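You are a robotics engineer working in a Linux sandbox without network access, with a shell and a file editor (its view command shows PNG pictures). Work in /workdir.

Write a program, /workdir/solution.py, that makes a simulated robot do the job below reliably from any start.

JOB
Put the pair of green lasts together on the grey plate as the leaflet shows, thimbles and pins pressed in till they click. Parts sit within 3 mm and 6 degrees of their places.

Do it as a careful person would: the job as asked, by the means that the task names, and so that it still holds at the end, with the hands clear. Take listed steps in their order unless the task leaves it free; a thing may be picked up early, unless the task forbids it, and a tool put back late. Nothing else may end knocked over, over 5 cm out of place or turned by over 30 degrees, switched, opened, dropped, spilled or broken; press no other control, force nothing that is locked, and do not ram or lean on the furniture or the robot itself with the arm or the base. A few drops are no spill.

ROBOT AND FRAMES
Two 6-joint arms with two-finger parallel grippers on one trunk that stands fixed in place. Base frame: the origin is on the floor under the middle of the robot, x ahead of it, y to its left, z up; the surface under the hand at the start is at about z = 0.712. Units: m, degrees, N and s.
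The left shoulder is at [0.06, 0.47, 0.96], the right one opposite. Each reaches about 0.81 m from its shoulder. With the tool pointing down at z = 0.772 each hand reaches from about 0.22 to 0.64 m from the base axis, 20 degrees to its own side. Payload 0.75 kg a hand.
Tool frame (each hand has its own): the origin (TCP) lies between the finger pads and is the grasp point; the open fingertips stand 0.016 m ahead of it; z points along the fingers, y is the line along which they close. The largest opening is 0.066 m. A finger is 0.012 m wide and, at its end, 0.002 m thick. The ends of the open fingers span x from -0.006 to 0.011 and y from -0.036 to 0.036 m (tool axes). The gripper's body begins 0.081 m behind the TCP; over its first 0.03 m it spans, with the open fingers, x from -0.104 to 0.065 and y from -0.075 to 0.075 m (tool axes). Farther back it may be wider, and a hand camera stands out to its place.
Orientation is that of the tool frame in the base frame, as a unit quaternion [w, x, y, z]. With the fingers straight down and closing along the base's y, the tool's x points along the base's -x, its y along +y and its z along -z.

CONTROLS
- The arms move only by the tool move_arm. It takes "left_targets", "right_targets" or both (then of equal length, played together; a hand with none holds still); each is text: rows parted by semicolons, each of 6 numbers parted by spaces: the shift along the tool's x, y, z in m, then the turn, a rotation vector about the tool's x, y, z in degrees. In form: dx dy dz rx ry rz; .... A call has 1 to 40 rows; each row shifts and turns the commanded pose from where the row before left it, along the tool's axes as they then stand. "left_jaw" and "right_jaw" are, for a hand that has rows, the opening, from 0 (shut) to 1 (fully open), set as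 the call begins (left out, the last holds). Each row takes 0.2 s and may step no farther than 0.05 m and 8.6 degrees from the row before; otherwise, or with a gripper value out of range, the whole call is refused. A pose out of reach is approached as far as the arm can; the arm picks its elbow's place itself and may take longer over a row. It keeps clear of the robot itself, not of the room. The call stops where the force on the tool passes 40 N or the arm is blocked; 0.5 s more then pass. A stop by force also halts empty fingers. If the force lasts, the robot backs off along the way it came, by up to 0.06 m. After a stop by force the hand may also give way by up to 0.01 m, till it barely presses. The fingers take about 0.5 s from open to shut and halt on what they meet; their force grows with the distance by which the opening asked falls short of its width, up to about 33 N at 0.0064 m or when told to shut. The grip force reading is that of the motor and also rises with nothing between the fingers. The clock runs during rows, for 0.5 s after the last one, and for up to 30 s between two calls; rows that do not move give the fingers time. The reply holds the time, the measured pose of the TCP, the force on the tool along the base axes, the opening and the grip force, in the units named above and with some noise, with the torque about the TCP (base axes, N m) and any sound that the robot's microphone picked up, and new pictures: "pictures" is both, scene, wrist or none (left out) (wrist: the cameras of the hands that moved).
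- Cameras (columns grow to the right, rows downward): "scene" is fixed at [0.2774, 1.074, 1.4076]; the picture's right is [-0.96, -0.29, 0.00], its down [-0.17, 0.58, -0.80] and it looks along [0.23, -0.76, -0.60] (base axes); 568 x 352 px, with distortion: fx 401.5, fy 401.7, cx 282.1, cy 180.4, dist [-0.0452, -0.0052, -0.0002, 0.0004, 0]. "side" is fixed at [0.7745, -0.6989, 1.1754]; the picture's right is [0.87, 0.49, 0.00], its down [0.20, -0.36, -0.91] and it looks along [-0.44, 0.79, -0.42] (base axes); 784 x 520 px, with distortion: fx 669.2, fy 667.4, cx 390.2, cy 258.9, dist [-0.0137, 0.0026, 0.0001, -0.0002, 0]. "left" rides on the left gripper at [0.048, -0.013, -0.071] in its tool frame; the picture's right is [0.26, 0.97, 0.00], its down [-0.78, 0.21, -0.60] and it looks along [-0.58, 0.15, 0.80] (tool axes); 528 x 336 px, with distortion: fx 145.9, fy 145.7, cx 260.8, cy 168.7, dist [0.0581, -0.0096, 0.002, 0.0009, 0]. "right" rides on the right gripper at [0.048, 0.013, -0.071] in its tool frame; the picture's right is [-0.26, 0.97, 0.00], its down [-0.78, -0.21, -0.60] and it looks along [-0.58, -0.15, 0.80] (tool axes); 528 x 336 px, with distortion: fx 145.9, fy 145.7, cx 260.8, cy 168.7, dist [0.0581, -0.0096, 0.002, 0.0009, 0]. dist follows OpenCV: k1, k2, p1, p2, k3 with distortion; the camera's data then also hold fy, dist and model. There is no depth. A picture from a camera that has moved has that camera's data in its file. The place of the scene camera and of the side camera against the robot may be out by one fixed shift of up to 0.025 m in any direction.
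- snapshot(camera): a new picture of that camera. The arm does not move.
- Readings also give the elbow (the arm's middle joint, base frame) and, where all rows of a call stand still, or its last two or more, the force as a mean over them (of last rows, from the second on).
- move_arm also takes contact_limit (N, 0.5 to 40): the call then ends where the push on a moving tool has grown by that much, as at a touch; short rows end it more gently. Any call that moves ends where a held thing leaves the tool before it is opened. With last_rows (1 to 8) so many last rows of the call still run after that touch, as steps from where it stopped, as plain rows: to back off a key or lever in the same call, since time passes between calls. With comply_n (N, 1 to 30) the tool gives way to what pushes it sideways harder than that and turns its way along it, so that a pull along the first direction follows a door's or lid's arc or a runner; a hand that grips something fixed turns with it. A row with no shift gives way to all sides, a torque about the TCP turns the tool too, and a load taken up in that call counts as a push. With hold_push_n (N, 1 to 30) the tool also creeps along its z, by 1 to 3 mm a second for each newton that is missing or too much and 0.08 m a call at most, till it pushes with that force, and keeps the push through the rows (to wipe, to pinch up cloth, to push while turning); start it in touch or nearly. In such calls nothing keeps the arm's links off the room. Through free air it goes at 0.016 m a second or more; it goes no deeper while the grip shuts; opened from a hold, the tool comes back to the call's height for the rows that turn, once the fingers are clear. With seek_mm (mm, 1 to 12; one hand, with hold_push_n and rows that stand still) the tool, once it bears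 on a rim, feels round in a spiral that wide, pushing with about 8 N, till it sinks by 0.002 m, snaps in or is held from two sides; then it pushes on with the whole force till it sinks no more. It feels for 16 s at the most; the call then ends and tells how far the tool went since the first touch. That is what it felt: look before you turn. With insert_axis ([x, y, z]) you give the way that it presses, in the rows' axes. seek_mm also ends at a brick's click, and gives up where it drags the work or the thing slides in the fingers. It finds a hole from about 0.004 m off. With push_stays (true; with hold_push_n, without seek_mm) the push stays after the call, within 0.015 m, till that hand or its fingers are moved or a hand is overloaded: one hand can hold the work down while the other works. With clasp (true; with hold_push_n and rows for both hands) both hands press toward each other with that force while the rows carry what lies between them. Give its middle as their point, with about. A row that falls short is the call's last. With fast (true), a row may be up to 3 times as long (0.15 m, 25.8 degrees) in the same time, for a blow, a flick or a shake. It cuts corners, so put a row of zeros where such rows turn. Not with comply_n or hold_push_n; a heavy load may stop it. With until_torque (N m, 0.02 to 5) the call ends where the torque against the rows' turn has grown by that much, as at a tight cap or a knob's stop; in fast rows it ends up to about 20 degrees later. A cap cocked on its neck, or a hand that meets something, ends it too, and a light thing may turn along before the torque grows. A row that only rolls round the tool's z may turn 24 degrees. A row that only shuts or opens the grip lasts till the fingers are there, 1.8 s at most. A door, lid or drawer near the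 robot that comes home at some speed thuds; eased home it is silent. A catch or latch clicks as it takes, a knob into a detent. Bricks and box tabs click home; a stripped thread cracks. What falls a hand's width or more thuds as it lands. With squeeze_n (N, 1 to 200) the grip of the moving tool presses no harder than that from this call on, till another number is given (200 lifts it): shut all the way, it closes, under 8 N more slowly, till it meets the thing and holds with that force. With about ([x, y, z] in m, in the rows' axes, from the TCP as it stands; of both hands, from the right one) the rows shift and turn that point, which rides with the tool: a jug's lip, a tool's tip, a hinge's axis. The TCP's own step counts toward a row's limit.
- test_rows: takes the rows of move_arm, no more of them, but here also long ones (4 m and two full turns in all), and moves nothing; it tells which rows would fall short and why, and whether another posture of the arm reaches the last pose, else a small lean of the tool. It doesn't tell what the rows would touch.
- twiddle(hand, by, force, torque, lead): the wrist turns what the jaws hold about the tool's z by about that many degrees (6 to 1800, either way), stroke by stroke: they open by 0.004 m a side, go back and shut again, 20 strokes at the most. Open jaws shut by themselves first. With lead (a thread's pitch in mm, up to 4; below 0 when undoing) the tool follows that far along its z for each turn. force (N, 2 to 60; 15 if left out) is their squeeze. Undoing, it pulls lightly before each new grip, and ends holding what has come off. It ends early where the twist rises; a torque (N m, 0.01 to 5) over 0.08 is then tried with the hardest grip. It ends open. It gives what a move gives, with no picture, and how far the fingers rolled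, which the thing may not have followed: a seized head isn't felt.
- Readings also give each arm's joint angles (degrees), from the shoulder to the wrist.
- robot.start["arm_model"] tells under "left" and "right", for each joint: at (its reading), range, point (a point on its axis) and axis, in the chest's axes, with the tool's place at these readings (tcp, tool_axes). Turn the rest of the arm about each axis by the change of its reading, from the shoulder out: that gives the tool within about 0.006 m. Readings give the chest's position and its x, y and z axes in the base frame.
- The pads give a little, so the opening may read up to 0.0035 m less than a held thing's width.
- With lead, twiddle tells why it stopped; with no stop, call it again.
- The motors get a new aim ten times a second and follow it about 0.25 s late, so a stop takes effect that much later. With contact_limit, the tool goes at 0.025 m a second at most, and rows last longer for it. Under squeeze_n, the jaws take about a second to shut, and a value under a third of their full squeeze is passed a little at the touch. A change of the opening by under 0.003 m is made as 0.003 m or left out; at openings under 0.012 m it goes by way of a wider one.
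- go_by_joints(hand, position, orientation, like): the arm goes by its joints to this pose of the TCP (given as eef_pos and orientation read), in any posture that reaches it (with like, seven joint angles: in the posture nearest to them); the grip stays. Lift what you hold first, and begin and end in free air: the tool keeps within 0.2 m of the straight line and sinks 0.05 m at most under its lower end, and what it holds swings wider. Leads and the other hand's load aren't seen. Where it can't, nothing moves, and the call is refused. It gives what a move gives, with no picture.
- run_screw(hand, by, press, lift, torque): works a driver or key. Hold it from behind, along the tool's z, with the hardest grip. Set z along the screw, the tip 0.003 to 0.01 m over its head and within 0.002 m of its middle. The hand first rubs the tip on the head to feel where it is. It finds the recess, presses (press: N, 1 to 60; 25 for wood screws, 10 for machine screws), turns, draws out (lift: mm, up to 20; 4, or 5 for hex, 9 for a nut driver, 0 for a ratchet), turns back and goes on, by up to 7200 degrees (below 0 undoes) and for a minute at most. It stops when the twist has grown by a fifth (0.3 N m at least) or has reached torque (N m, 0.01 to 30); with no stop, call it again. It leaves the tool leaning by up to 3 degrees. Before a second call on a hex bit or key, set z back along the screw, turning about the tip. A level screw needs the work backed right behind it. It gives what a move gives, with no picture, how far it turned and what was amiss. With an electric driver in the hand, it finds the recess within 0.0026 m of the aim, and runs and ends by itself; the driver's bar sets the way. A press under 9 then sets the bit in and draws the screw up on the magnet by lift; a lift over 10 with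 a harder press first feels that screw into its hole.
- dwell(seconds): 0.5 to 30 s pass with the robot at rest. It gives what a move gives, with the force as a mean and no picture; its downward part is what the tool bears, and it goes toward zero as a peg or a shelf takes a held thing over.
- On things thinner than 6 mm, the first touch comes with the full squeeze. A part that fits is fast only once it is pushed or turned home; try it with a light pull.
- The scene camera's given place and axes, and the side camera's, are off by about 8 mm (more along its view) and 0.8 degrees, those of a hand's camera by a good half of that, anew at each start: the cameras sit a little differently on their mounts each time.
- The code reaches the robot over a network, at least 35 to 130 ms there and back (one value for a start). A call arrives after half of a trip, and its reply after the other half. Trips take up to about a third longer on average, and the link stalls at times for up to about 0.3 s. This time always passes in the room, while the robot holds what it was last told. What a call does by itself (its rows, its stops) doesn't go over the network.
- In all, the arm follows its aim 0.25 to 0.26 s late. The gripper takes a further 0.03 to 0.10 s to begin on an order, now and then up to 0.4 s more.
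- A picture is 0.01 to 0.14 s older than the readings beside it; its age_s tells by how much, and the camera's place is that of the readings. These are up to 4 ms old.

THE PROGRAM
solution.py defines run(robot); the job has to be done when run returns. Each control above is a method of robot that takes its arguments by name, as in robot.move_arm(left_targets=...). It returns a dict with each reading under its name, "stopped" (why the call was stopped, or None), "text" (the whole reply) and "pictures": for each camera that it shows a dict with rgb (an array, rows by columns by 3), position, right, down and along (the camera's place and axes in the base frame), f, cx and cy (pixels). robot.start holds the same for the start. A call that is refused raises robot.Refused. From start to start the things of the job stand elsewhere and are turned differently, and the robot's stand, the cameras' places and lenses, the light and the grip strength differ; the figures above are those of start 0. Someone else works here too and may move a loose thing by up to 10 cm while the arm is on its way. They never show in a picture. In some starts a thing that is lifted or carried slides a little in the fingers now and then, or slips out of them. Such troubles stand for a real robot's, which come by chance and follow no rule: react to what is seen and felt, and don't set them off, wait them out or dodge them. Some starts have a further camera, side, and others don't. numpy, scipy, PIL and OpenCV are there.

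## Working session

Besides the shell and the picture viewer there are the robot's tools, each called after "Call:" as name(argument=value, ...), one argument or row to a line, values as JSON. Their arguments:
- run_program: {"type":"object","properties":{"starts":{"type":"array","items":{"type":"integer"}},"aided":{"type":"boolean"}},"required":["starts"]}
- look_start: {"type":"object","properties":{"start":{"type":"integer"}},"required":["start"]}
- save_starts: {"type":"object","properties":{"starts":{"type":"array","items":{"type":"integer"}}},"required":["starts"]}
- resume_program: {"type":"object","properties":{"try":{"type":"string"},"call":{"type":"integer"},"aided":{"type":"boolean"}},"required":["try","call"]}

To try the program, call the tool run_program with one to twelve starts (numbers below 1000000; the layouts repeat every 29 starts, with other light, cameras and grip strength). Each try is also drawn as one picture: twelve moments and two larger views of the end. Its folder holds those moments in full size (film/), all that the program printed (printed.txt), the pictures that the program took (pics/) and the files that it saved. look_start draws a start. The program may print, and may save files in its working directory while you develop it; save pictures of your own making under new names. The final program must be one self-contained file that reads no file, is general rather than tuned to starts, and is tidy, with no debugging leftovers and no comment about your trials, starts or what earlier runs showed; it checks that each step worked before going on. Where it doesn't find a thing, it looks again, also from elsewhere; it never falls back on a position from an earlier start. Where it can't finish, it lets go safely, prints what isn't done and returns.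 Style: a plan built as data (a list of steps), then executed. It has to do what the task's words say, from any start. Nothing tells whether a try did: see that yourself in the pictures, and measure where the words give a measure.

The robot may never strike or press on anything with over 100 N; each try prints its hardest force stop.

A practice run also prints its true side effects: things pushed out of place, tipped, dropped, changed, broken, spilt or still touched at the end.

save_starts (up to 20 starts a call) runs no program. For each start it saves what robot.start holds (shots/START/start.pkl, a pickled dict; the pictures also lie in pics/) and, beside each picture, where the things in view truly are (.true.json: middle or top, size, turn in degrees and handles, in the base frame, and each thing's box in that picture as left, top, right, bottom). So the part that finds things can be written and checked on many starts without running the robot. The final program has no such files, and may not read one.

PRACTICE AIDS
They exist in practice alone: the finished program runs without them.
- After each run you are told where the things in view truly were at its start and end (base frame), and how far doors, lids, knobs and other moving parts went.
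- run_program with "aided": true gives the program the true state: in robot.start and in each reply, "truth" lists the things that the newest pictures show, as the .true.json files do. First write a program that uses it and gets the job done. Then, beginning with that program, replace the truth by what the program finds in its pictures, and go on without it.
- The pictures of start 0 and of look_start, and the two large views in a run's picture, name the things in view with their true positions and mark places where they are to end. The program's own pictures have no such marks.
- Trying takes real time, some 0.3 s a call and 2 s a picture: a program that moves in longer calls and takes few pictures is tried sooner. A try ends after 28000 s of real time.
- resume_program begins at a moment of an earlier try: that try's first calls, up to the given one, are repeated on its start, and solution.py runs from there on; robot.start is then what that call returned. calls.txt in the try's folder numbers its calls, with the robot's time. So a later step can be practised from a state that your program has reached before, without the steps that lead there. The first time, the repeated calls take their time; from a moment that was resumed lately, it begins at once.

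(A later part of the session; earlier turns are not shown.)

View /workdir/tmp/a.png

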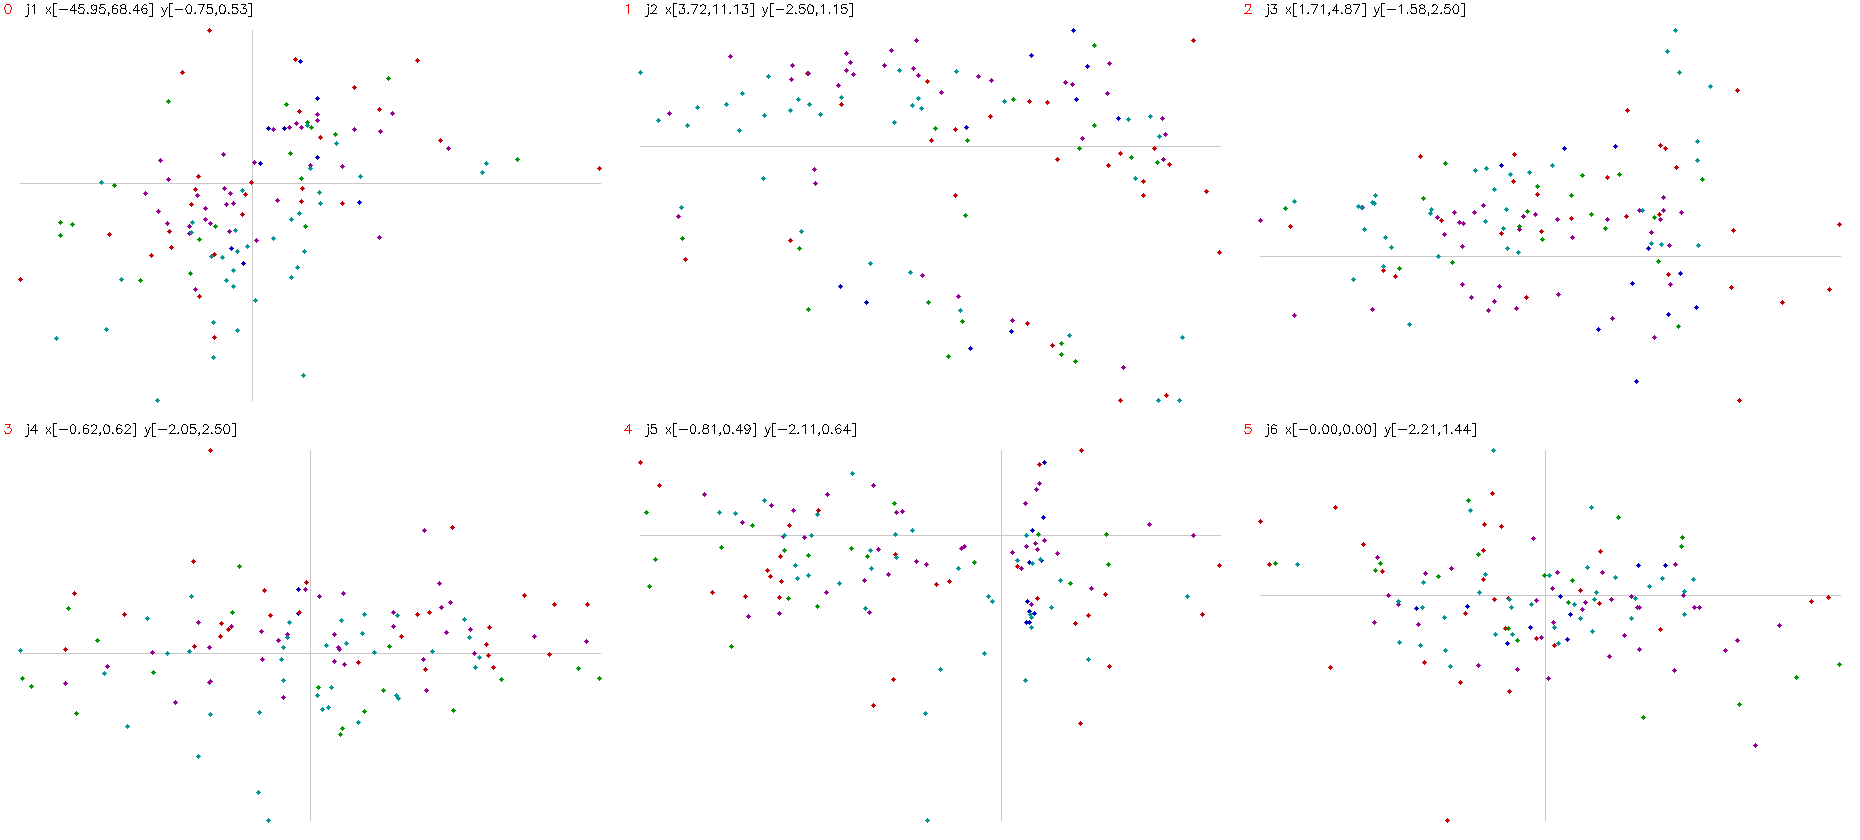

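```bash
cd /workdir; ls; ls src dev tmp runs; cat src/10_geom.py
```

```text
dev
pics
runs
shots
solution.py
src
start0
tmp
dev:
base.py
cams.py
data.py
e1.py
e2.py
e3.py
e4.py
e5.py
fit0.py
lib.py
mont.py
scan.py

runs:
003_start1
004_start0
005_start0
006_start11
007_start11
008_start11

src:
10_geom.py
30_vision.py
40_arm.py

tmp:
a-86.png
a.png
a86.png
b.png
c.png
cal_005_start0.pkl
cal_006_start11.pkl
d.png
e.png
finger.pkl
finger.py
kin.py
last.pkl
last.py
last2.pkl
lay.py
lay2.py
lbody.png
ls.py
mounts.pkl
plate.pkl
plate.py
plate2.pkl
plate2.py
rbody.png
scene0.png
scene1.png
side0.png
side1.png
small.py
t.py
import cv2
import numpy as np

MM = 1e-3
DEG = np.pi / 180
TABLE = 0.712
UP = np.array([0.0, 0.0, 1.0])
SIGN = {"left": 1, "right": -1}


# ---------------------------------------------------------------- poses

def turn(vector):
    """Rotation matrix of a rotation vector in radians."""
    return cv2.Rodrigues(np.array(vector, float))[0]


def about(axis, degrees):
    """Rotation matrix about the axis 'x', 'y' or 'z'."""
    return turn(np.eye(3)["xyz".index(axis)] * degrees * DEG)


def turn_vector(rotation):
    """Rotation vector of a rotation matrix, in radians."""
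    skew = (rotation - rotation.T)[[2, 0, 1], [1, 2, 0]] / 2
    sine, cosine = np.linalg.norm(skew), (np.trace(rotation) - 1) / 2
    if cosine < -0.99:
        return cv2.Rodrigues(np.array(rotation))[0].ravel()
    return skew * (np.arctan2(sine, cosine) / sine if sine > 1e-12 else 1.0)


def pose(place=(0, 0, 0), rotation=np.eye(3)):
    out = np.eye(4)
    out[:3, :3], out[:3, 3] = rotation, place
    return out


def flat(x, y, yaw=0.0, z=TABLE):
    return pose((x, y, z), about("z", yaw))


def inverse(frame):
    return pose(-frame[:3, 3] @ frame[:3, :3], frame[:3, :3].T)


def carry(frame, points):
    return np.asarray(points) @ frame[:3, :3].T + frame[:3, 3]


def shifted(frame, shift):
    return pose(frame[:3, 3] + shift, frame[:3, :3])


def nudged(frame, step):
    """The frame shifted by step[:3] and turned about its own origin by step[3:]."""
    return pose(frame[:3, 3] + step[:3], turn(step[3:]) @ frame[:3, :3])


def step_to(start, end):
    """The step that nudges one frame into another."""
    return np.r_[end[:3, 3] - start[:3, 3], turn_vector(end[:3, :3] @ start[:3, :3].T)]


def lever(arm):
    """Maps a small step about one point to the same motion about a point `arm` away."""
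    out = np.eye(6)
    out[:3, 3:] = np.cross(np.eye(3), arm).T
    return out


def spread(mm, degrees, rotation=np.eye(3)):
    """Covariance of a step, from its deviations along and about the axes of `rotation`."""
    root = np.kron(np.eye(2), rotation) * np.r_[np.ones(3) * mm * MM, np.ones(3) * degrees * DEG]
    return root @ root.T


def unit(vectors):
    return vectors / (np.linalg.norm(vectors, axis=-1, keepdims=True) + 1e-15)


def heading(vector):
    return np.arctan2(vector[1], vector[0]) / DEG


def angle(a, b):
    return np.arccos(np.clip(unit(a) @ unit(b), -1, 1)) / DEG


# ---------------------------------------------------------------- meshes

# How the colour changes across an edge, from outside to inside; "any" has no fixed sense.
CUES = {"any": (0, 0, 0), "dark": (-.33, -.34, -.33), "green": (-.7, 1, -.3), "brass": (.8, .1, -.9),
        "red": (1, -.7, -.3), "bare": (.7, -1, .3)}
CUE_COLOURS = np.array(list(CUES.values()), np.float32)


class Mesh:
    """Corner points, quadrilateral faces, and edges as (point, point, face, face, cue)."""

    def __init__(self, points, faces, edges, solid):
        self.points, self.faces, self.edges, self.solid = points, faces, edges, solid
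        corners = points[faces]
        self.normals = unit(np.cross(corners[:, 2] - corners[:, 0], corners[:, 3] - corners[:, 1]))
        self.middles = corners.mean(1)
        self.triangles = np.r_[faces[solid][:, :3], faces[solid][:, [0, 2, 3]]]

    def __add__(self, other):
        p, f = len(self.points), len(self.faces)
        return Mesh(np.r_[self.points, other.points], np.r_[self.faces, other.faces + p],
                    np.r_[self.edges, other.edges + [p, p, f, f, 0]], np.r_[self.solid, other.solid])

    def moved(self, frame):
        return Mesh(carry(frame, self.points), self.faces, self.edges, self.solid)

    def mirrored(self):
        return Mesh(self.points * [1, -1, 1], self.faces[:, ::-1], self.edges, self.solid)


def loft(rings, cue):
    """A closed solid through anticlockwise rings of points in mm, from the bottom up."""
    rings = np.array(rings, float) * MM
    ends = np.repeat(rings[[0, -1]].mean(1, keepdims=True), rings.shape[1], 1)
    rings = np.r_[ends[:1], rings, ends[1:]]
    point = np.arange(rings.size // 3).reshape(rings.shape[:2])
    face, beside = point[:-1], np.roll(point, -1, 1)
    faces = np.stack([point[:-1], beside[:-1], beside[1:], point[1:]], -1).reshape(-1, 4)
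    upright = np.stack([point[:-1], point[1:], face, np.roll(face, 1, 1)], -1)[1:-1]
    level = np.stack([point[1:-1], beside[1:-1], face[1:], face[:-1]], -1)
    edges = np.r_[upright.reshape(-1, 4), level.reshape(-1, 4)]
    edges = np.c_[edges, np.full(len(edges), list(CUES).index(cue))]
    return Mesh(rings.reshape(-1, 3), faces, edges, np.ones(len(faces), bool))


def rim(ring, cue):
    """The border of a flat patch that is seen from above only, such as the mouth of a hole."""
    n = len(ring)
    k = np.arange(n)
    faces = np.array([np.arange(4) * n // 4, [0] * 4])
    edges = np.c_[k, (k + 1) % n, 0 * k, 0 * k + 1, 0 * k + list(CUES).index(cue)]
    return Mesh(np.array(ring) * MM, faces, edges, np.zeros(2, bool))


def circle(radius, z, at=(0, 0), n=16):
    a = np.arange(n) * 2 * np.pi / n
    radius = radius * (1 + 3.3 / n ** 2)
    return np.c_[at[0] + radius * np.cos(a), at[1] + radius * np.sin(a), np.full(n, z)]


def oblong(x0, x1, y0, y1, z):
    return np.array([[x0, y0, z], [x1, y0, z], [x1, y1, z], [x0, y1, z]], float)


def lathe(profile, cue, at=(0, 0), n=16):
    return loft([circle(radius, z, at, n) for radius, z in profile], cue)


def joined(meshes):
    return sum(meshes[1:], meshes[0])
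```

```bash
cd /workdir; cat src/30_vision.py; cat src/40_arm.py
```

```text
# ---------------------------------------------------------------- fitting meshes to pictures

class View:
    """A picture with the pose of its camera and a mask of the pixels that show the scene."""

    def __init__(self, picture, camera, balance=1.0):
        self.rgb = (picture["rgb"] * balance).astype(np.float32)
        self.camera = camera
        self.focus = np.array([picture["f"], picture.get("fy", picture["f"])])
        self.centre = np.array([picture["cx"], picture["cy"]])
        self.bend = picture.get("dist", [0] * 5)[:4]
        self.free = np.zeros(self.rgb.shape[:2], np.uint8)
        self.free[3:-3, 3:-3] = 1
        self.slopes = {}

    def pixels(self, points):
        local = (points - self.camera[:3, 3]) @ self.camera[:3, :3]
        xy = np.clip(local[..., :2] / np.maximum(local[..., 2:], 1e-3), -3, 3)
        x, y = xy[..., 0], xy[..., 1]
        r = np.minimum(x * x + y * y, 5)
        k1, k2, p1, p2 = self.bend
        k = 1 + r * (k1 + k2 * r)
        bent = np.stack([x * k + 2 * p1 * x * y + p2 * (r + 2 * x * x), y * k + 2 * p2 * x * y + p1 * (r + 2 * y * y)], -1)
        return bent * self.focus + self.centre

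    def sample(self, image, pixels, how=cv2.INTER_LINEAR):
        """Values of an image of this view's size at a two-dimensional array of pixels."""
        return cv2.remap(image, pixels.astype(np.float32), None, how)

    def shows(self, points):
        return self.sample(self.free, self.pixels(points)[None], cv2.INTER_NEAREST)[0] > 0

    def slope(self, cue, blur):
        """Gradient of a cue, squashed so that faint and strong edges count much alike."""
        if (cue, blur) not in self.slopes:
            smooth = cv2.GaussianBlur(self.rgb, (0, 0), blur)
            value = smooth @ CUE_COLOURS[cue or 1] / (smooth.mean(2) + 25)
            if cue < 2:
                value = -np.log(smooth.mean(2) + 25)
            slope = np.dstack([cv2.Sobel(value, -1, 1, 0), cv2.Sobel(value, -1, 0, 1)]) * (blur * 0.3)
            self.slopes[cue, blur] = slope / np.sqrt((slope ** 2).sum(2, keepdims=True) + 0.12 ** 2) * self.free[..., None]
        return self.slopes[cue, blur]


def hidden(view, points, triangles):
    """Which points lie behind one of the triangles."""
    points, triangles = carry(inverse(view.camera), points), carry(inverse(view.camera), triangles)
    triangles = triangles[(triangles[..., 2] > 0.004).all(1)]
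    p, t = points[:, :2] / points[:, 2:], triangles[..., :2] / triangles[..., 2:]
    low, high = t.min(1), t.max(1)
    i, j = np.nonzero((p[:, :1] >= low[:, 0]) & (p[:, :1] <= high[:, 0]) & (p[:, 1:] >= low[:, 1]) & (p[:, 1:] <= high[:, 1]))
    d = t[j] - p[i, None]
    share = d[:, [1, 2, 0], 0] * d[:, [2, 0, 1], 1] - d[:, [1, 2, 0], 1] * d[:, [2, 0, 1], 0]
    share /= share.sum(1, keepdims=True) + 1e-18
    nearness = (share / triangles[j, :, 2]).sum(1)
    out = np.zeros(len(points), bool)
    out[i[(share >= 0).all(1) & (nearness * (points[i, 2] - 1.2 * MM) > 1)]] = True
    return out


class Outline:
    """Points along the visible edges of a mesh, with their outward directions in the picture."""

    def __init__(self, view, mesh, frame, others=()):
        eye = view.camera[:3, 3]
        facing = (mesh.normals * unit(carry(inverse(frame), eye) - mesh.middles)).sum(1) > np.where(mesh.solid, 0, 0.2)
        edges = mesh.edges[facing[mesh.edges[:, 2]] != facing[mesh.edges[:, 3]]]
        corners = carry(frame, mesh.points)
        ends = view.pixels(corners[edges[:, :2]])
        run = np.r_[0, np.cumsum(np.minimum(np.linalg.norm(ends[:, 1] - ends[:, 0], axis=1), 500) / 2.2)]
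        at = np.arange(0.5, max(run[-1], 0.6))
        edge = np.clip(np.searchsorted(run, at) - 1, 0, len(edges) - 1)
        share, edges = ((at - run[edge]) / (np.diff(run)[edge] + 1e-9))[:, None], edges[edge]
        a, b = corners[edges[:, 0]], corners[edges[:, 1]]
        points = a + (b - a) * share
        inward = carry(frame, mesh.middles[np.where(facing[edges[:, 2]], edges[:, 2], edges[:, 3])]) - points
        out = unit(np.cross(points - eye, b - a))
        out *= -np.sign((out * inward).sum(1, keepdims=True))
        seen = view.shows(points) & ((points - eye) @ view.camera[:3, 2] > 0.015)
        screens = np.concatenate([corners[mesh.triangles], *others])
        seen[seen] = ~hidden(view, (points + out * 0.4 * MM)[seen], screens)
        self.edges, self.share, self.points, self.cues = edges[seen], share[seen], points[seen], edges[seen, 4]
        self.pixels = view.pixels(self.points)
        self.flow = (view.pixels(self.points[:, None] + 1e-5 * np.eye(3)) - self.pixels[:, None]) / 1e-5
        along = np.einsum("nij,ni->nj", self.flow, (b - a)[seen])
        across = unit(along[:, ::-1] * [1, -1])
        self.across = across * np.sign(np.einsum("nij,ni,nj->n", self.flow, out[seen], across))[:, None]
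        arms = self.points - frame[:3, 3]
        self.flow = np.concatenate([self.flow, np.cross(arms[..., None], self.flow, axis=1)], 1)
        self.rates = np.einsum("nij,nj->ni", self.flow, self.across)

    def peaks(self, view, reach):
        """Offsets and strengths of the colour steps within `reach` pixels across each point."""
        offsets = np.arange(-reach - 1.5, reach + 1.51, 0.5)
        lines = self.pixels[:, None] + offsets[:, None] * self.across[:, None]
        along = (self.across[:, ::-1] * [1, -1])[:, None]
        s = sum(view.sample(view.rgb, lines + k * along, cv2.INTER_CUBIC) for k in (-0.9, 0, 0.9)) / 3
        step = (s[:, :-6] + 2 * s[:, 1:-5] + s[:, 2:-4] - s[:, 4:-2] - 2 * s[:, 5:-1] - s[:, 6:]) / 4
        e = np.where(self.cues[:, None] == 0, np.sqrt((step ** 2).mean(2)), (step * CUE_COLOURS[self.cues][:, None]).sum(2))
        before, here, after = e[:, :-2], e[:, 1:-1], e[:, 2:]
        contrast = here / (s[:, 4:-4].mean(2) + 25) * view.sample(view.free, lines[:, 4:-4], cv2.INTER_NEAREST)
        peak = (here >= before) & (here > after) & (contrast > 0.02)
        place = offsets[4:-4] + 0.25 * (before - after) / np.where(peak, before - 2 * here + after, -1) * peak
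        contrast = contrast * peak
        return place, contrast ** 2 / (contrast ** 2 + 0.07 ** 2) * np.sqrt(contrast / (contrast.max(1, keepdims=True) + 1e-9))


def match(place, strength, expected, blur):
    """For each outline point the offset of its likely edge, and the trust in it."""
    weight = strength * np.exp(-0.5 * ((place - expected[:, None]) / blur) ** 2)
    total = weight.sum(1)
    return (weight * place).sum(1) / (total + 1e-9), total / (total + 0.15)


NORMAL_DRAWS = np.random.default_rng(0).standard_normal((1500, 6))


def rough_steps(view, line, doubt, count):
    """The few distinct steps within `doubt` that lay an outline best on the picture's edges."""
    pick = np.unique(np.linspace(0, len(line.cues) - 1, 160).astype(int))
    flow, cues = line.flow[pick], line.cues[pick]
    draws = NORMAL_DRAWS @ np.linalg.cholesky(doubt + 1e-14 * np.eye(6)).T
    moves = np.tensordot(draws, flow, (1, 1))
    blur = float(np.clip(np.round(moves.std(0).mean() / 3), 1, 3))
    score = -0.004 * (NORMAL_DRAWS ** 2).sum(1)
    for cue in np.unique(cues):
        k = cues == cue
        agree = -(view.sample(view.slope(cue, blur), line.pixels[pick][k] + moves[:, k]) * line.across[pick][k]).sum(2)
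        score += (agree if cue else np.abs(agree)).mean(1) * np.sqrt(k.mean())
    steps = []
    for _ in range(count):
        best = score.argmax()
        steps.append(draws[best])
        score[np.linalg.norm(moves - moves[best], axis=2).mean(1) < 1.5 * blur + 1] = -9
    return steps


class Fit:
    """A mesh laid on a picture: its pose, the doubt left in it, and the share of its edges that were found."""

    def __init__(self, view, mesh, guess, doubt, others=(), step=np.zeros(6), blurs=(2.5, 1.7, 1.2, 0.9, 0.7)):
        prior = np.linalg.inv(doubt)
        self.frame, self.doubt, self.quality, self.count, self.worth = guess, doubt, 0.0, 0, -9.0
        for blur in blurs:
            self.line = line = Outline(view, mesh, nudged(guess, step), others)
            if len(line.cues) < 12:
                return
            place, strength = line.peaks(view, np.ceil(2.5 * blur + 1))
            change = np.zeros(6)
            for _ in range(4):
                offset, trust = match(place, strength, line.rates @ change, blur)
                weighted = line.rates.T * trust * 0.4 / blur ** 2
                self.knowledge = weighted @ line.rates
                change = np.linalg.solve(self.knowledge + prior, weighted @ offset - prior @ step)
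            step = step + change
        self.trust = trust
        self.frame, self.doubt = nudged(guess, step), np.linalg.inv(self.knowledge + prior)
        self.quality, self.count, self.surprise = trust.mean(), len(trust), step @ prior @ step
        kinds = [line.cues == cue for cue in np.unique(line.cues)]
        balanced = np.average([trust[k].mean() for k in kinds], weights=[np.sqrt(k.sum()) for k in kinds])
        self.worth = balanced * self.count / (self.count + 10) - 0.003 * self.surprise


def best_fit(view, mesh, guess, doubt, others=(), tries=3):
    """The best of the fits from a guess and from the rough matches around it."""
    fits = [Fit(view, mesh, guess, doubt, others)]
    line = Outline(view, mesh, guess, others)
    if len(line.cues) >= 12:
        fits += [Fit(view, mesh, guess, doubt, others, step) for step in rough_steps(view, line, doubt, tries)]
    return max(fits, key=lambda fit: fit.worth)


# ---------------------------------------------------------------- arm geometry

JOINT_LOW = np.array([-175, -104, 2, -175, -105, -175])
JOINT_HIGH = np.array([175, 70, 178, 175, 126, 175])
LINKS = np.array([[0, 0, 0], [0.0595, 0, 0.3], [0, 0, 0.2], [0, 0, 0.1], [0, 0, 0], [0, 0, 0.1998]])
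LINK_MASSES = np.array([0, 0.8, 0.32, 0.42, 0.1, 0.85])
LINK_CENTRES = np.array([[0, 0, 0], [0.02, 0, 0.23], [0, 0, 0.1], [0, 0, 0.05], [0, 0, 0.045], [-0.012, 0, 0.1]])


def shoulder(side):
    return np.array([0.06, 0.47 * SIGN[side], 0.96])


def chain(side, joints):
    """Tool pose, its Jacobian per degree, and the joints' gravity torques."""
    rotation, place = np.eye(3), shoulder(side)
    axes, pivots, centres = np.zeros((3, 6, 3))
    for k, axis in enumerate("zyyzyz"):
        rotation = rotation @ about(axis, joints[k])
        axes[k], pivots[k], centres[k] = rotation[:, "xyz".index(axis)], place, place + rotation @ LINK_CENTRES[k]
        place = place + rotation @ LINKS[k]
    masses = np.cumsum(LINK_MASSES[::-1])[::-1, None]
    moments = np.cumsum((LINK_MASSES[:, None] * centres)[::-1], 0)[::-1] - masses * pivots
    torques = 9.81 * (axes[:, 1] * moments[:, 0] - axes[:, 0] * moments[:, 1])
    return pose(place, rotation), np.c_[np.cross(axes, place - pivots), axes].T * DEG, torques


def joints_for(side, tool, margin=2.0):
    """The elbow-up joint angles for a tool pose, or None if it is out of reach."""
    wrist = tool[:3, 3] - tool[:3, 2] * LINKS[5, 2] - shoulder(side)
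    upper, fore, kink = np.linalg.norm(LINKS[1]), 0.3, np.arctan2(LINKS[1, 0], LINKS[1, 2])
    cosine = (wrist @ wrist - upper ** 2 - fore ** 2) / (2 * upper * fore)
    if abs(cosine) > np.cos((12 + margin) * DEG):
        return None
    bend = np.arccos(cosine)
    lift = np.arctan2(np.hypot(*wrist[:2]), wrist[2]) - np.arctan2(fore * np.sin(bend), upper + fore * cosine) - kink
    hand = (about("z", heading(wrist)) @ about("y", (lift + bend + kink) / DEG)).T @ tool[:3, :3]
    joints = np.array([heading(wrist), lift / DEG, (bend + kink) / DEG, heading(hand[:, 2]),
                       np.arccos(np.clip(hand[2, 2], -1, 1)) / DEG, heading(hand[2] * [-1, 1, 1])])
    if (joints < JOINT_LOW + margin).any() or (joints > JOINT_HIGH - margin).any() or joints[4] < 8 + margin:
        return None
    return joints


def read_joints(reply, side):
    """Joint angles in one sense for both arms, sharpened by the finer reading of the tool's pose."""
    joints = np.delete(reply[side + "_joint angles"], 2) * np.where([1, 0, 0, 1, 0, 1], -SIGN[side], 1)
    tool, jacobian, _ = chain(side, joints)
    weights = 1 / np.r_[[0.1 * MM] * 3, [0.04 * DEG] * 3]
    misfit = step_to(tool, read_tool(reply, side)) * weights
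    return joints + np.linalg.lstsq(np.r_[jacobian * weights[:, None], np.eye(6) / 0.03], np.r_[misfit, np.zeros(6)], rcond=None)[0]


def read_tool(reply, side):
    w, *vector = reply[side + "_orientation"]
    return pose(reply[side + "_eef_pos"], turn(unit(np.array(vector)) * 2 * np.arctan2(np.linalg.norm(vector), w)))


def read_camera(picture):
    left, _, right = np.linalg.svd(np.array([picture["right"], picture["down"], picture["along"]]).T)
    return pose(picture["position"], left @ right)
```

```bash
cd /workdir; cat dev/lib.py; cat dev/base.py; cat dev/data.py; cat tmp/last.py
```

```text
import glob,sys,pickle,os,json,time
for f in sorted(glob.glob('/workdir/src/[1-9]*.py')): exec(compile(open(f).read(),f,'exec'))
sys.path.insert(0,'/workdir/dev')
import data as D, base as B
from data import sheet, plot
np.set_printoptions(precision=2,suppress=True,linewidth=200)
def draw(view,lines,sc=2,box=None,gamma=1):
    im=cv2.resize((255*(np.clip(view.rgb,0,255)/255)**gamma).astype(np.uint8),None,fx=sc,fy=sc,interpolation=cv2.INTER_CUBIC)
    for l in lines:
        px=view.pixels(l.line.points) if hasattr(l,'line') else l.pixels; w=getattr(l,'trust',np.ones(len(px)))
        for u,t in zip(px,w if len(w)==len(px) else np.zeros(len(px))): cv2.circle(im,tuple(((u+.5)*sc-.5).round().astype(int).tolist()),1 if sc>1.5 else 0,(255,0,255) if t>.5 else (0,160,255),-1)
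    if box is not None:
        x0,y0,x1,y1=[int(b*sc) for b in box]; im=im[max(y0,0):y1,max(x0,0):x1]
    return im
def gn(V,x,prior,state,idx,sigs,h=1e-5,verbose=True,wt=1.):
    """state(x,v)->(mesh,frame): frame in the world of v['view'].camera"""
    x=np.array(x,float); n=len(x)
    for sig in sigs:
        r0,Jp=prior(x); data=[]
        for v in V:
            mesh,T=state(x,v); view=v['view']; l=Outline(view,mesh,T,v.get('others',())); v['line']=l
            if 'keep' in v:
                m=v['keep'](carry(inverse(T),l.points))
                for a in('edges','share','points','cues','pixels','flow','across','rates'): setattr(l,a,getattr(l,a)[m])
            if len(l.cues)<6: v['rms']=v['w']=0; continue
            pos,st=l.peaks(view,np.ceil(2.5*sig+1)); I=np.array(idx(v)); J=[]
            for i in I:
                y=x.copy(); y[i]+=h; m2,T2=state(y,v); a,b=m2.points[l.edges[:,0]],m2.points[l.edges[:,1]]
                J.append(((carry(T2,a+(b-a)*l.share)-l.points)*l.rates[:,:3]).sum(1)/h)
            data.append((v,I,np.stack(J,1),pos,st))
        dx=np.zeros(n)
        for it in range(4):
            H=Jp.T@Jp; b=-Jp.T@r0
            for v,I,J,pos,st in data:
                mu,w=match(pos,st,J@dx[I],sig); ww=wt*w/sig**2
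                H[np.ix_(I,I)]+=J.T@(J*ww[:,None]); b[I]+=J.T@(ww*mu)
                e=mu-J@dx[I]; v['rms']=np.sqrt(np.sum(w*e**2)/(w.sum()+1e-9)); v['w']=w.mean(); v['line'].trust=w
            dx=np.linalg.solve(H,b)
        x+=dx
    if verbose: print('rms',round(np.mean([v['rms'] for v in V]),3),'w',round(np.mean([v['w'] for v in V]),3),flush=True)
    return x,np.sqrt(np.diag(np.linalg.inv(H)))
def capprior(x0,sg,reg=None):
    if reg is None: return lambda x:((x-x0)/sg,np.diag(1/sg))
    return lambda x:(np.r_[(x-x0)/sg,reg@x],np.r_[np.diag(1/sg),reg])
def things(s):
    T={}
    for f in glob.glob(f'/workdir/shots/{s%29}/pics/*.true.json'):
        for t in json.load(open(f))['things']:
            if 'centre' in t: T[t['name'],tuple(t['centre'])]=t
    return list(T.values())
import pickle, time
import numpy as np, cv2
from scipy.spatial.transform import Rotation as Rot
np.set_printoptions(precision=4, suppress=True, linewidth=160)

def quat_R(q): return Rot.from_quat([q[1], q[2], q[3], q[0]]).as_matrix()
def rv(v): return Rot.from_rotvec(np.radians(v)).as_matrix()
def logR(R): return np.degrees(Rot.from_matrix(R).as_rotvec())
DOWN = np.diag([-1., 1., -1.])
def down(yaw=0., pitch=0.): return rv([0, 0, yaw]) @ DOWN @ rv([0, pitch, 0])
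LOG = []
def keep(tag, r):
    LOG.append((tag, r))
def dump(name='log.pkl'):
    pickle.dump(LOG, open(name, 'wb'))

class Arm:
    def __init__(s, robot, side):
        s.robot, s.side = robot, side
        s.take(robot.start)
        s.cp, s.cR = s.p.copy(), s.R.copy()
    def take(s, r):
        s.r = r
        s.p = np.array(r[s.side + '_eef_pos']); s.R = quat_R(r[s.side + '_orientation'])
    def rows(s, p, R, step=0.03, turn=7., n=None):
        w = logR(s.cR.T @ R)
        if n is None: n = int(max(1, np.ceil(np.linalg.norm(p - s.cp) / step), np.ceil(np.linalg.norm(w) / turn)))
        out = []; Rk = s.cR
        for k in range(n):
            out.append(np.r_[Rk.T @ (p - s.cp) / n, w / n]); Rk = Rk @ rv(w / n)
        return out
    def go(s, p, R, jaw=None, still=1, tag='', step=0.03, turn=7., **kw):
        p = np.array(p, float)
        rows = s.rows(p, R, step, turn) + [np.zeros(6)] * still
        a = {s.side + '_targets': '; '.join(' '.join(f'{v:.5f}' for v in r) for r in rows)}
        if jaw is not None: a[s.side + '_jaw'] = jaw
        r = s.robot.move_arm(**a, **kw)
        s.cp, s.cR = p, R; s.take(r); r['cmd'] = (s.side, p, R); keep(tag, r)
        print(tag, s.side, 'cmd', p, 'err mm', (s.p - p) * 1e3, 'rot', logR(s.R @ R.T).round(1), 'F', r[s.side + '_ft_force'], 'op', r[s.side + '_opening'], r['stopped'])
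        return r
    def snap(s, tag='', cam=None):
        r = s.robot.snapshot(camera=cam or s.side); keep(tag, r); return r

def cam_K(p): return np.array([[p['f'], 0, p['cx']], [0, p['fy'], p['cy']], [0, 0, 1.]])
def cam_R(p):
    u, _, vt = np.linalg.svd(np.array([p['right'], p['down'], p['along']]).T); return u @ vt
def rays(p, uv):
    n = cv2.undistortPointsIter(np.array(uv, float).reshape(-1, 1, 2), cam_K(p), np.array(p['dist'], float), None, None, (3, 50, 1e-9)).reshape(-1, 2)
    return np.c_[n, np.ones(len(n))]
def on_plane(p, uv, z):
    d = rays(p, uv) @ cam_R(p).T; c = np.array(p['position'])
    return c + d * ((z - c[2]) / d[:, 2:])

LIM = np.array([[-175, 175], [-104, 70], [2, 178], [-175, 175], [-105, 126], [-175, 175.]])
def Rz(a): return rv([0, 0, a])
def Ry(a): return rv([0, a, 0])
def shoulder(side): return np.array([0.06, 0.47 if side == 'left' else -0.47, 0.96])
def fk(side, q):
    s = -1 if side == 'left' else 1
    R = Rz(s * q[0]) @ Ry(q[1]); p = shoulder(side) + R @ [0.0595, 0, 0.3]
    R = R @ Ry(q[2]); p = p + R @ [0, 0, 0.3]
    R = R @ Rz(s * q[3]) @ Ry(q[4]) @ Rz(s * q[5])
    return p + R @ [0, 0, 0.1998], R
def ik(side, p, R, margin=3):
    s = -1 if side == 'left' else 1
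    w = p - R[:, 2] * 0.1998 - shoulder(side)
    a = np.degrees(np.arctan2(w[1], w[0])); r = np.hypot(w[0], w[1]); d = np.linalg.norm(w)
    l1 = np.hypot(0.0595, 0.3); o = np.degrees(np.arctan2(0.0595, 0.3))
    c = (d * d - l1 * l1 - 0.09) / (2 * l1 * 0.3)
    if abs(c) > 0.995: return None
    e = np.arccos(c)
    sh = np.degrees(np.arctan2(r, w[2]) - np.arctan2(0.3 * np.sin(e), l1 + 0.3 * np.cos(e))) - o
    el = np.degrees(e) + o
    M = (Rz(a) @ Ry(sh + el)).T @ R
    q = np.array([s * a, sh, el, s * np.degrees(np.arctan2(M[1, 2], M[0, 2])), np.degrees(np.arccos(np.clip(M[2, 2], -1, 1))), s * np.degrees(np.arctan2(M[2, 1], -M[2, 0]))])
    if np.any(q < LIM[:, 0] + margin) or np.any(q > LIM[:, 1] - margin) or q[4] < 12: return None
    return q
def joints(r, side): return np.delete(np.array(r[side + '_joint angles']), 2)

def path(a, poses, jaw=None, still=1, tag='', **kw):
    rows = []
    for p, R in poses:
        rows += a.rows(p, R, 0.04, 8.); a.cp, a.cR = p, R
    rows += [np.zeros(6)] * still
    for i in range(0, len(rows), 40):
        arg = {a.side + '_targets': '; '.join(' '.join(f'{v:.5f}' for v in r) for r in rows[i:i + 40])}
        if jaw is not None: arg[a.side + '_jaw'] = jaw
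        if i + 40 >= len(rows): arg.update(kw)
        r = a.robot.move_arm(**arg)
        if r['stopped']: print('STOP', r['stopped'])
    a.take(r); r['cmd'] = (a.side, a.cp, a.cR); keep(tag, r)
    print(tag, a.side, 'cmd', a.cp, 'err mm', (a.p - a.cp) * 1e3, 'rot', logR(a.R @ a.cR.T).round(1), 'F', r[a.side + '_ft_force'], 'op', r[a.side + '_opening'], joints(r, a.side), r['stopped'])
    return r
def travel(a, p, R, top=0.87, **kw):
    q0, q1 = ik(a.side, a.cp, a.cR, 0), ik(a.side, p, R)
    if q1 is None: return None
    p0 = np.r_[a.cp[:2], max(a.cp[2], top)]; p1 = np.r_[p[:2], max(p[2], top)]
    n = int(max(1, np.ceil(np.abs(q1 - q0).max() / 5.5), np.ceil(np.linalg.norm(p1 - p0) / 0.04)))
    poses = [(p0, a.cR)] + [(p0 + (p1 - p0) * k / n, fk(a.side, q0 + (q1 - q0) * k / n)[1]) for k in range(1, n + 1)] + [(p, R)]
    return path(a, poses, **kw)
def view_pose(side, t, az, tilt, d):
    R = down(az, -tilt) @ Ry(13)
    z = down(az, -tilt)[:, 2]
    c = np.array(t) - d * z
    return c - R @ [0.048, -0.013 if side == 'left' else 0.013, -0.071], R
import sys; sys.path.insert(0,'/workdir/dev')
from base import *
def views(run):
    L=pickle.load(open(f'/workdir/runs/{run}/log.pkl','rb')); out=[]
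    for tag,r in L:
        for c,p in (r.get('pictures') or {}).items():
            if c in('left','right'):
                out.append(dict(tag=tag,side=c,p=p,r=r,q=joints(r,c),tp=np.array(r[c+'_eef_pos']),tR=quat_R(r[c+'_orientation']),run=run))
    return out
def sheet(ims,n,out,sc=1,labels=None):
    ims=[cv2.resize(i,None,fx=sc,fy=sc,interpolation=cv2.INTER_CUBIC if sc>1 else cv2.INTER_AREA) for i in ims]
    ims=[np.ascontiguousarray(i if i.ndim==3 else np.dstack([i]*3)) for i in ims]
    for k,i in enumerate(ims): cv2.putText(i,str(labels[k] if labels else k),(3,13),0,0.45,(255,0,0),1)
    h=max(i.shape[0] for i in ims); w=max(i.shape[1] for i in ims)
    ims=[cv2.copyMakeBorder(i,0,h-i.shape[0],0,w-i.shape[1],0) for i in ims]
    while len(ims)%n: ims.append(np.zeros_like(ims[0]))
    cv2.imwrite(out,np.vstack([np.hstack(ims[i:i+n]) for i in range(0,len(ims),n)])[...,::-1])
def ortho(p,x0,x1,y0,y1,z,res=0.0005,c=None,R=None):
    xs=np.arange(x1,x0,-res); ys=np.arange(y1,y0,-res)
    X,Y=np.meshgrid(xs,ys,indexing='ij')
    P=np.stack([X,Y,np.full_like(X,z)],-1).reshape(-1,3)
    uv=proj(p,((P-(p['position'] if c is None else c))@(cam_R(p) if R is None else R))).reshape(*X.shape,2).astype(np.float32)
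    return cv2.remap(p['rgb'],uv[...,0],uv[...,1],cv2.INTER_CUBIC)
def proj(p,P):
    z=np.maximum(P[:,2],1e-3); x=np.clip(P[:,0]/z,-2.2,2.2); y=np.clip(P[:,1]/z,-2.2,2.2); r=np.minimum(x*x+y*y,5)
    k1,k2,p1,p2,_=p['dist']; k=1+k1*r+k2*r*r
    return np.c_[p['f']*(x*k+2*p1*x*y+p2*(r+2*x*x))+p['cx'],p['fy']*(y*k+p1*(r+2*y*y)+2*p2*x*y)+p['cy']]
def qfine(r,side):
    q=joints(r,side); q0=q.copy(); p=np.array(r[side+'_eef_pos']); R=quat_R(r[side+'_orientation'])
    def f(q):
        a,b=fk(side,q); return np.r_[(a-p)/1e-4,logR(b@R.T)/.04,(q-q0)/.03]
    for i in range(2):
        f0=f(q); J=np.stack([(f(q+1e-3*e)-f0)/1e-3 for e in np.eye(6)],1); q=q-np.linalg.lstsq(J,f0,rcond=None)[0]
    return q
def plot(series,out,n=3,size=(300,420)):
    ims=[]
    for title,curves in series:
        im=np.full((*size,3),255,np.uint8); xs=np.concatenate([c[0] for c in curves]); ys=np.concatenate([c[1] for c in curves])
        x0,x1,y0,y1=xs.min(),xs.max()+1e-9,ys.min(),ys.max()+1e-9
        T=lambda x,y:(int(20+(x-x0)/(x1-x0)*(size[1]-40)),int(size[0]-20-(y-y0)/(y1-y0)*(size[0]-50)))
        cv2.line(im,T(x0,0),T(x1,0),(200,200,200));cv2.line(im,T(0,y0),T(0,y1),(200,200,200))
        for k,c in enumerate(curves):
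            col=[(0,0,200),(200,0,0),(0,150,0),(150,0,150),(0,150,150),(150,150,0)][k%6]; pts=[T(*a) for a in zip(c[0],c[1])]
            for a in pts: cv2.circle(im,a,2,col,-1)
            if len(c)<3: cv2.polylines(im,[np.array(pts)],False,col)
        cv2.putText(im,f'{title} x[{x0:.2f},{x1:.2f}] y[{y0:.2f},{y1:.2f}]',(25,13),0,.42,(0,0,0)); ims.append(im)
    sheet(ims,n,out)
exec(open('/workdir/dev/scan.py').read())
ZL=np.array([0,7,14,21,27,32,39,47,55,63.]); NR=len(ZL); NP=9; K=NR*NP
def contour(a,z,cut):
    back,front=a[:2]; c=np.arccos((2*cut-back-front)/(front-back))
    f=np.r_[np.linspace(-c,c,22,endpoint=False),np.linspace(c,2*np.pi-c,18,endpoint=False)]
    return np.c_[(back+front)/2+(front-back)/2*np.cos(f),np.sin(np.outer(f,[1,2,3,4]))@a[2:6]+np.cos(np.outer(f,[0,1,2]))@a[6:9],np.full(40,z)]
def last(th,key):
    part,s=key; th=np.array(th); A=th[:K].reshape(NR,NP); cut,zs,zt,bx,by,br,hx,hy,hr,dx,dy,dr,dh,hr2=th[K:K+14]
    Z=ZL.copy(); Z[5]=zs; Z[-1]=zt
    R=np.array([contour(a,z,cut) for a,z in zip(A,Z)])
    if part=='body':
        H=R[5:].copy(); H[0]+=(H[1]-H[0])*.01; H[:,:23]=np.linspace(H[:,0],H[:,22],23,axis=1)
        m=loft(np.r_[R[:6],H],'green')+rim(circle(br,zt,(bx,by)),'dark')+rim(circle(hr,zs,(hx,hy)),'dark')+lathe([(dr,zs),(dr,zs+dh-1),(dr*.6,zs+dh)],'bare',(dx,dy),10)
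    else: m=(loft(R[5:,:23],'green')+rim(circle(hr2,zt,(hx,hy)),'dark')).moved(pose((0,0,-zs*MM)))
    return m if s>0 else m.mirrored()
old=pickle.load(open('tmp/last.pkl','rb'))[0]*1e3; A=old[:110].reshape(11,10)[:,[0,1,2,3,4,5,7,8,9]]
A=np.array([np.interp(ZL,[0,3,8,15,21,27,32,38,46,55,63],a) for a in A.T]).T
th0=np.r_[A.ravel(),old[110:]]
th0[K+2]=63.2; reg=[]
for j in range(NP):
    for i in range(1,NR-1):
        r=np.zeros(len(th0)); h1,h2=ZL[i]-ZL[i-1],ZL[i+1]-ZL[i]; r[[(i-1)*NP+j,i*NP+j,(i+1)*NP+j]]=np.array([h2,-h1-h2,h1])/(h1+h2)/(2 if j==1 else .7 if j in(0,2) else .15); reg.append(r)
fb=lambda t:flat(*t['centre'][:2],t['yaw']); fk=lambda t:fb(t)@pose((-.0092,0,0))
th,s,V=refine(last,th0,np.r_[np.tile([3,6,3,2,2,1,2,2,2],NR),2,2,.05,[2]*11],{'left last body':(('body',1),fb),'right last body':(('body',-1),fb),'left instep block':(('block',1),fk),'right instep block':(('block',-1),fk)},(2,2,1.5,1.5,1,1,1,.8,.8,.8,.7,.7),np.array(reg),dobj=(.0007,.0007,.008))
print(th[:K].reshape(NR,NP).round(1).tolist()); print(th[K:],s[K:])
pickle.dump(th,open('tmp/last2.pkl','wb'))
crops([v for v in V if v['key'][0]=='body'],75,3,4,'tmp/a.png',8); crops([v for v in V if v['key'][0]=='block'],45,4,5,'tmp/b.png',10)
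```

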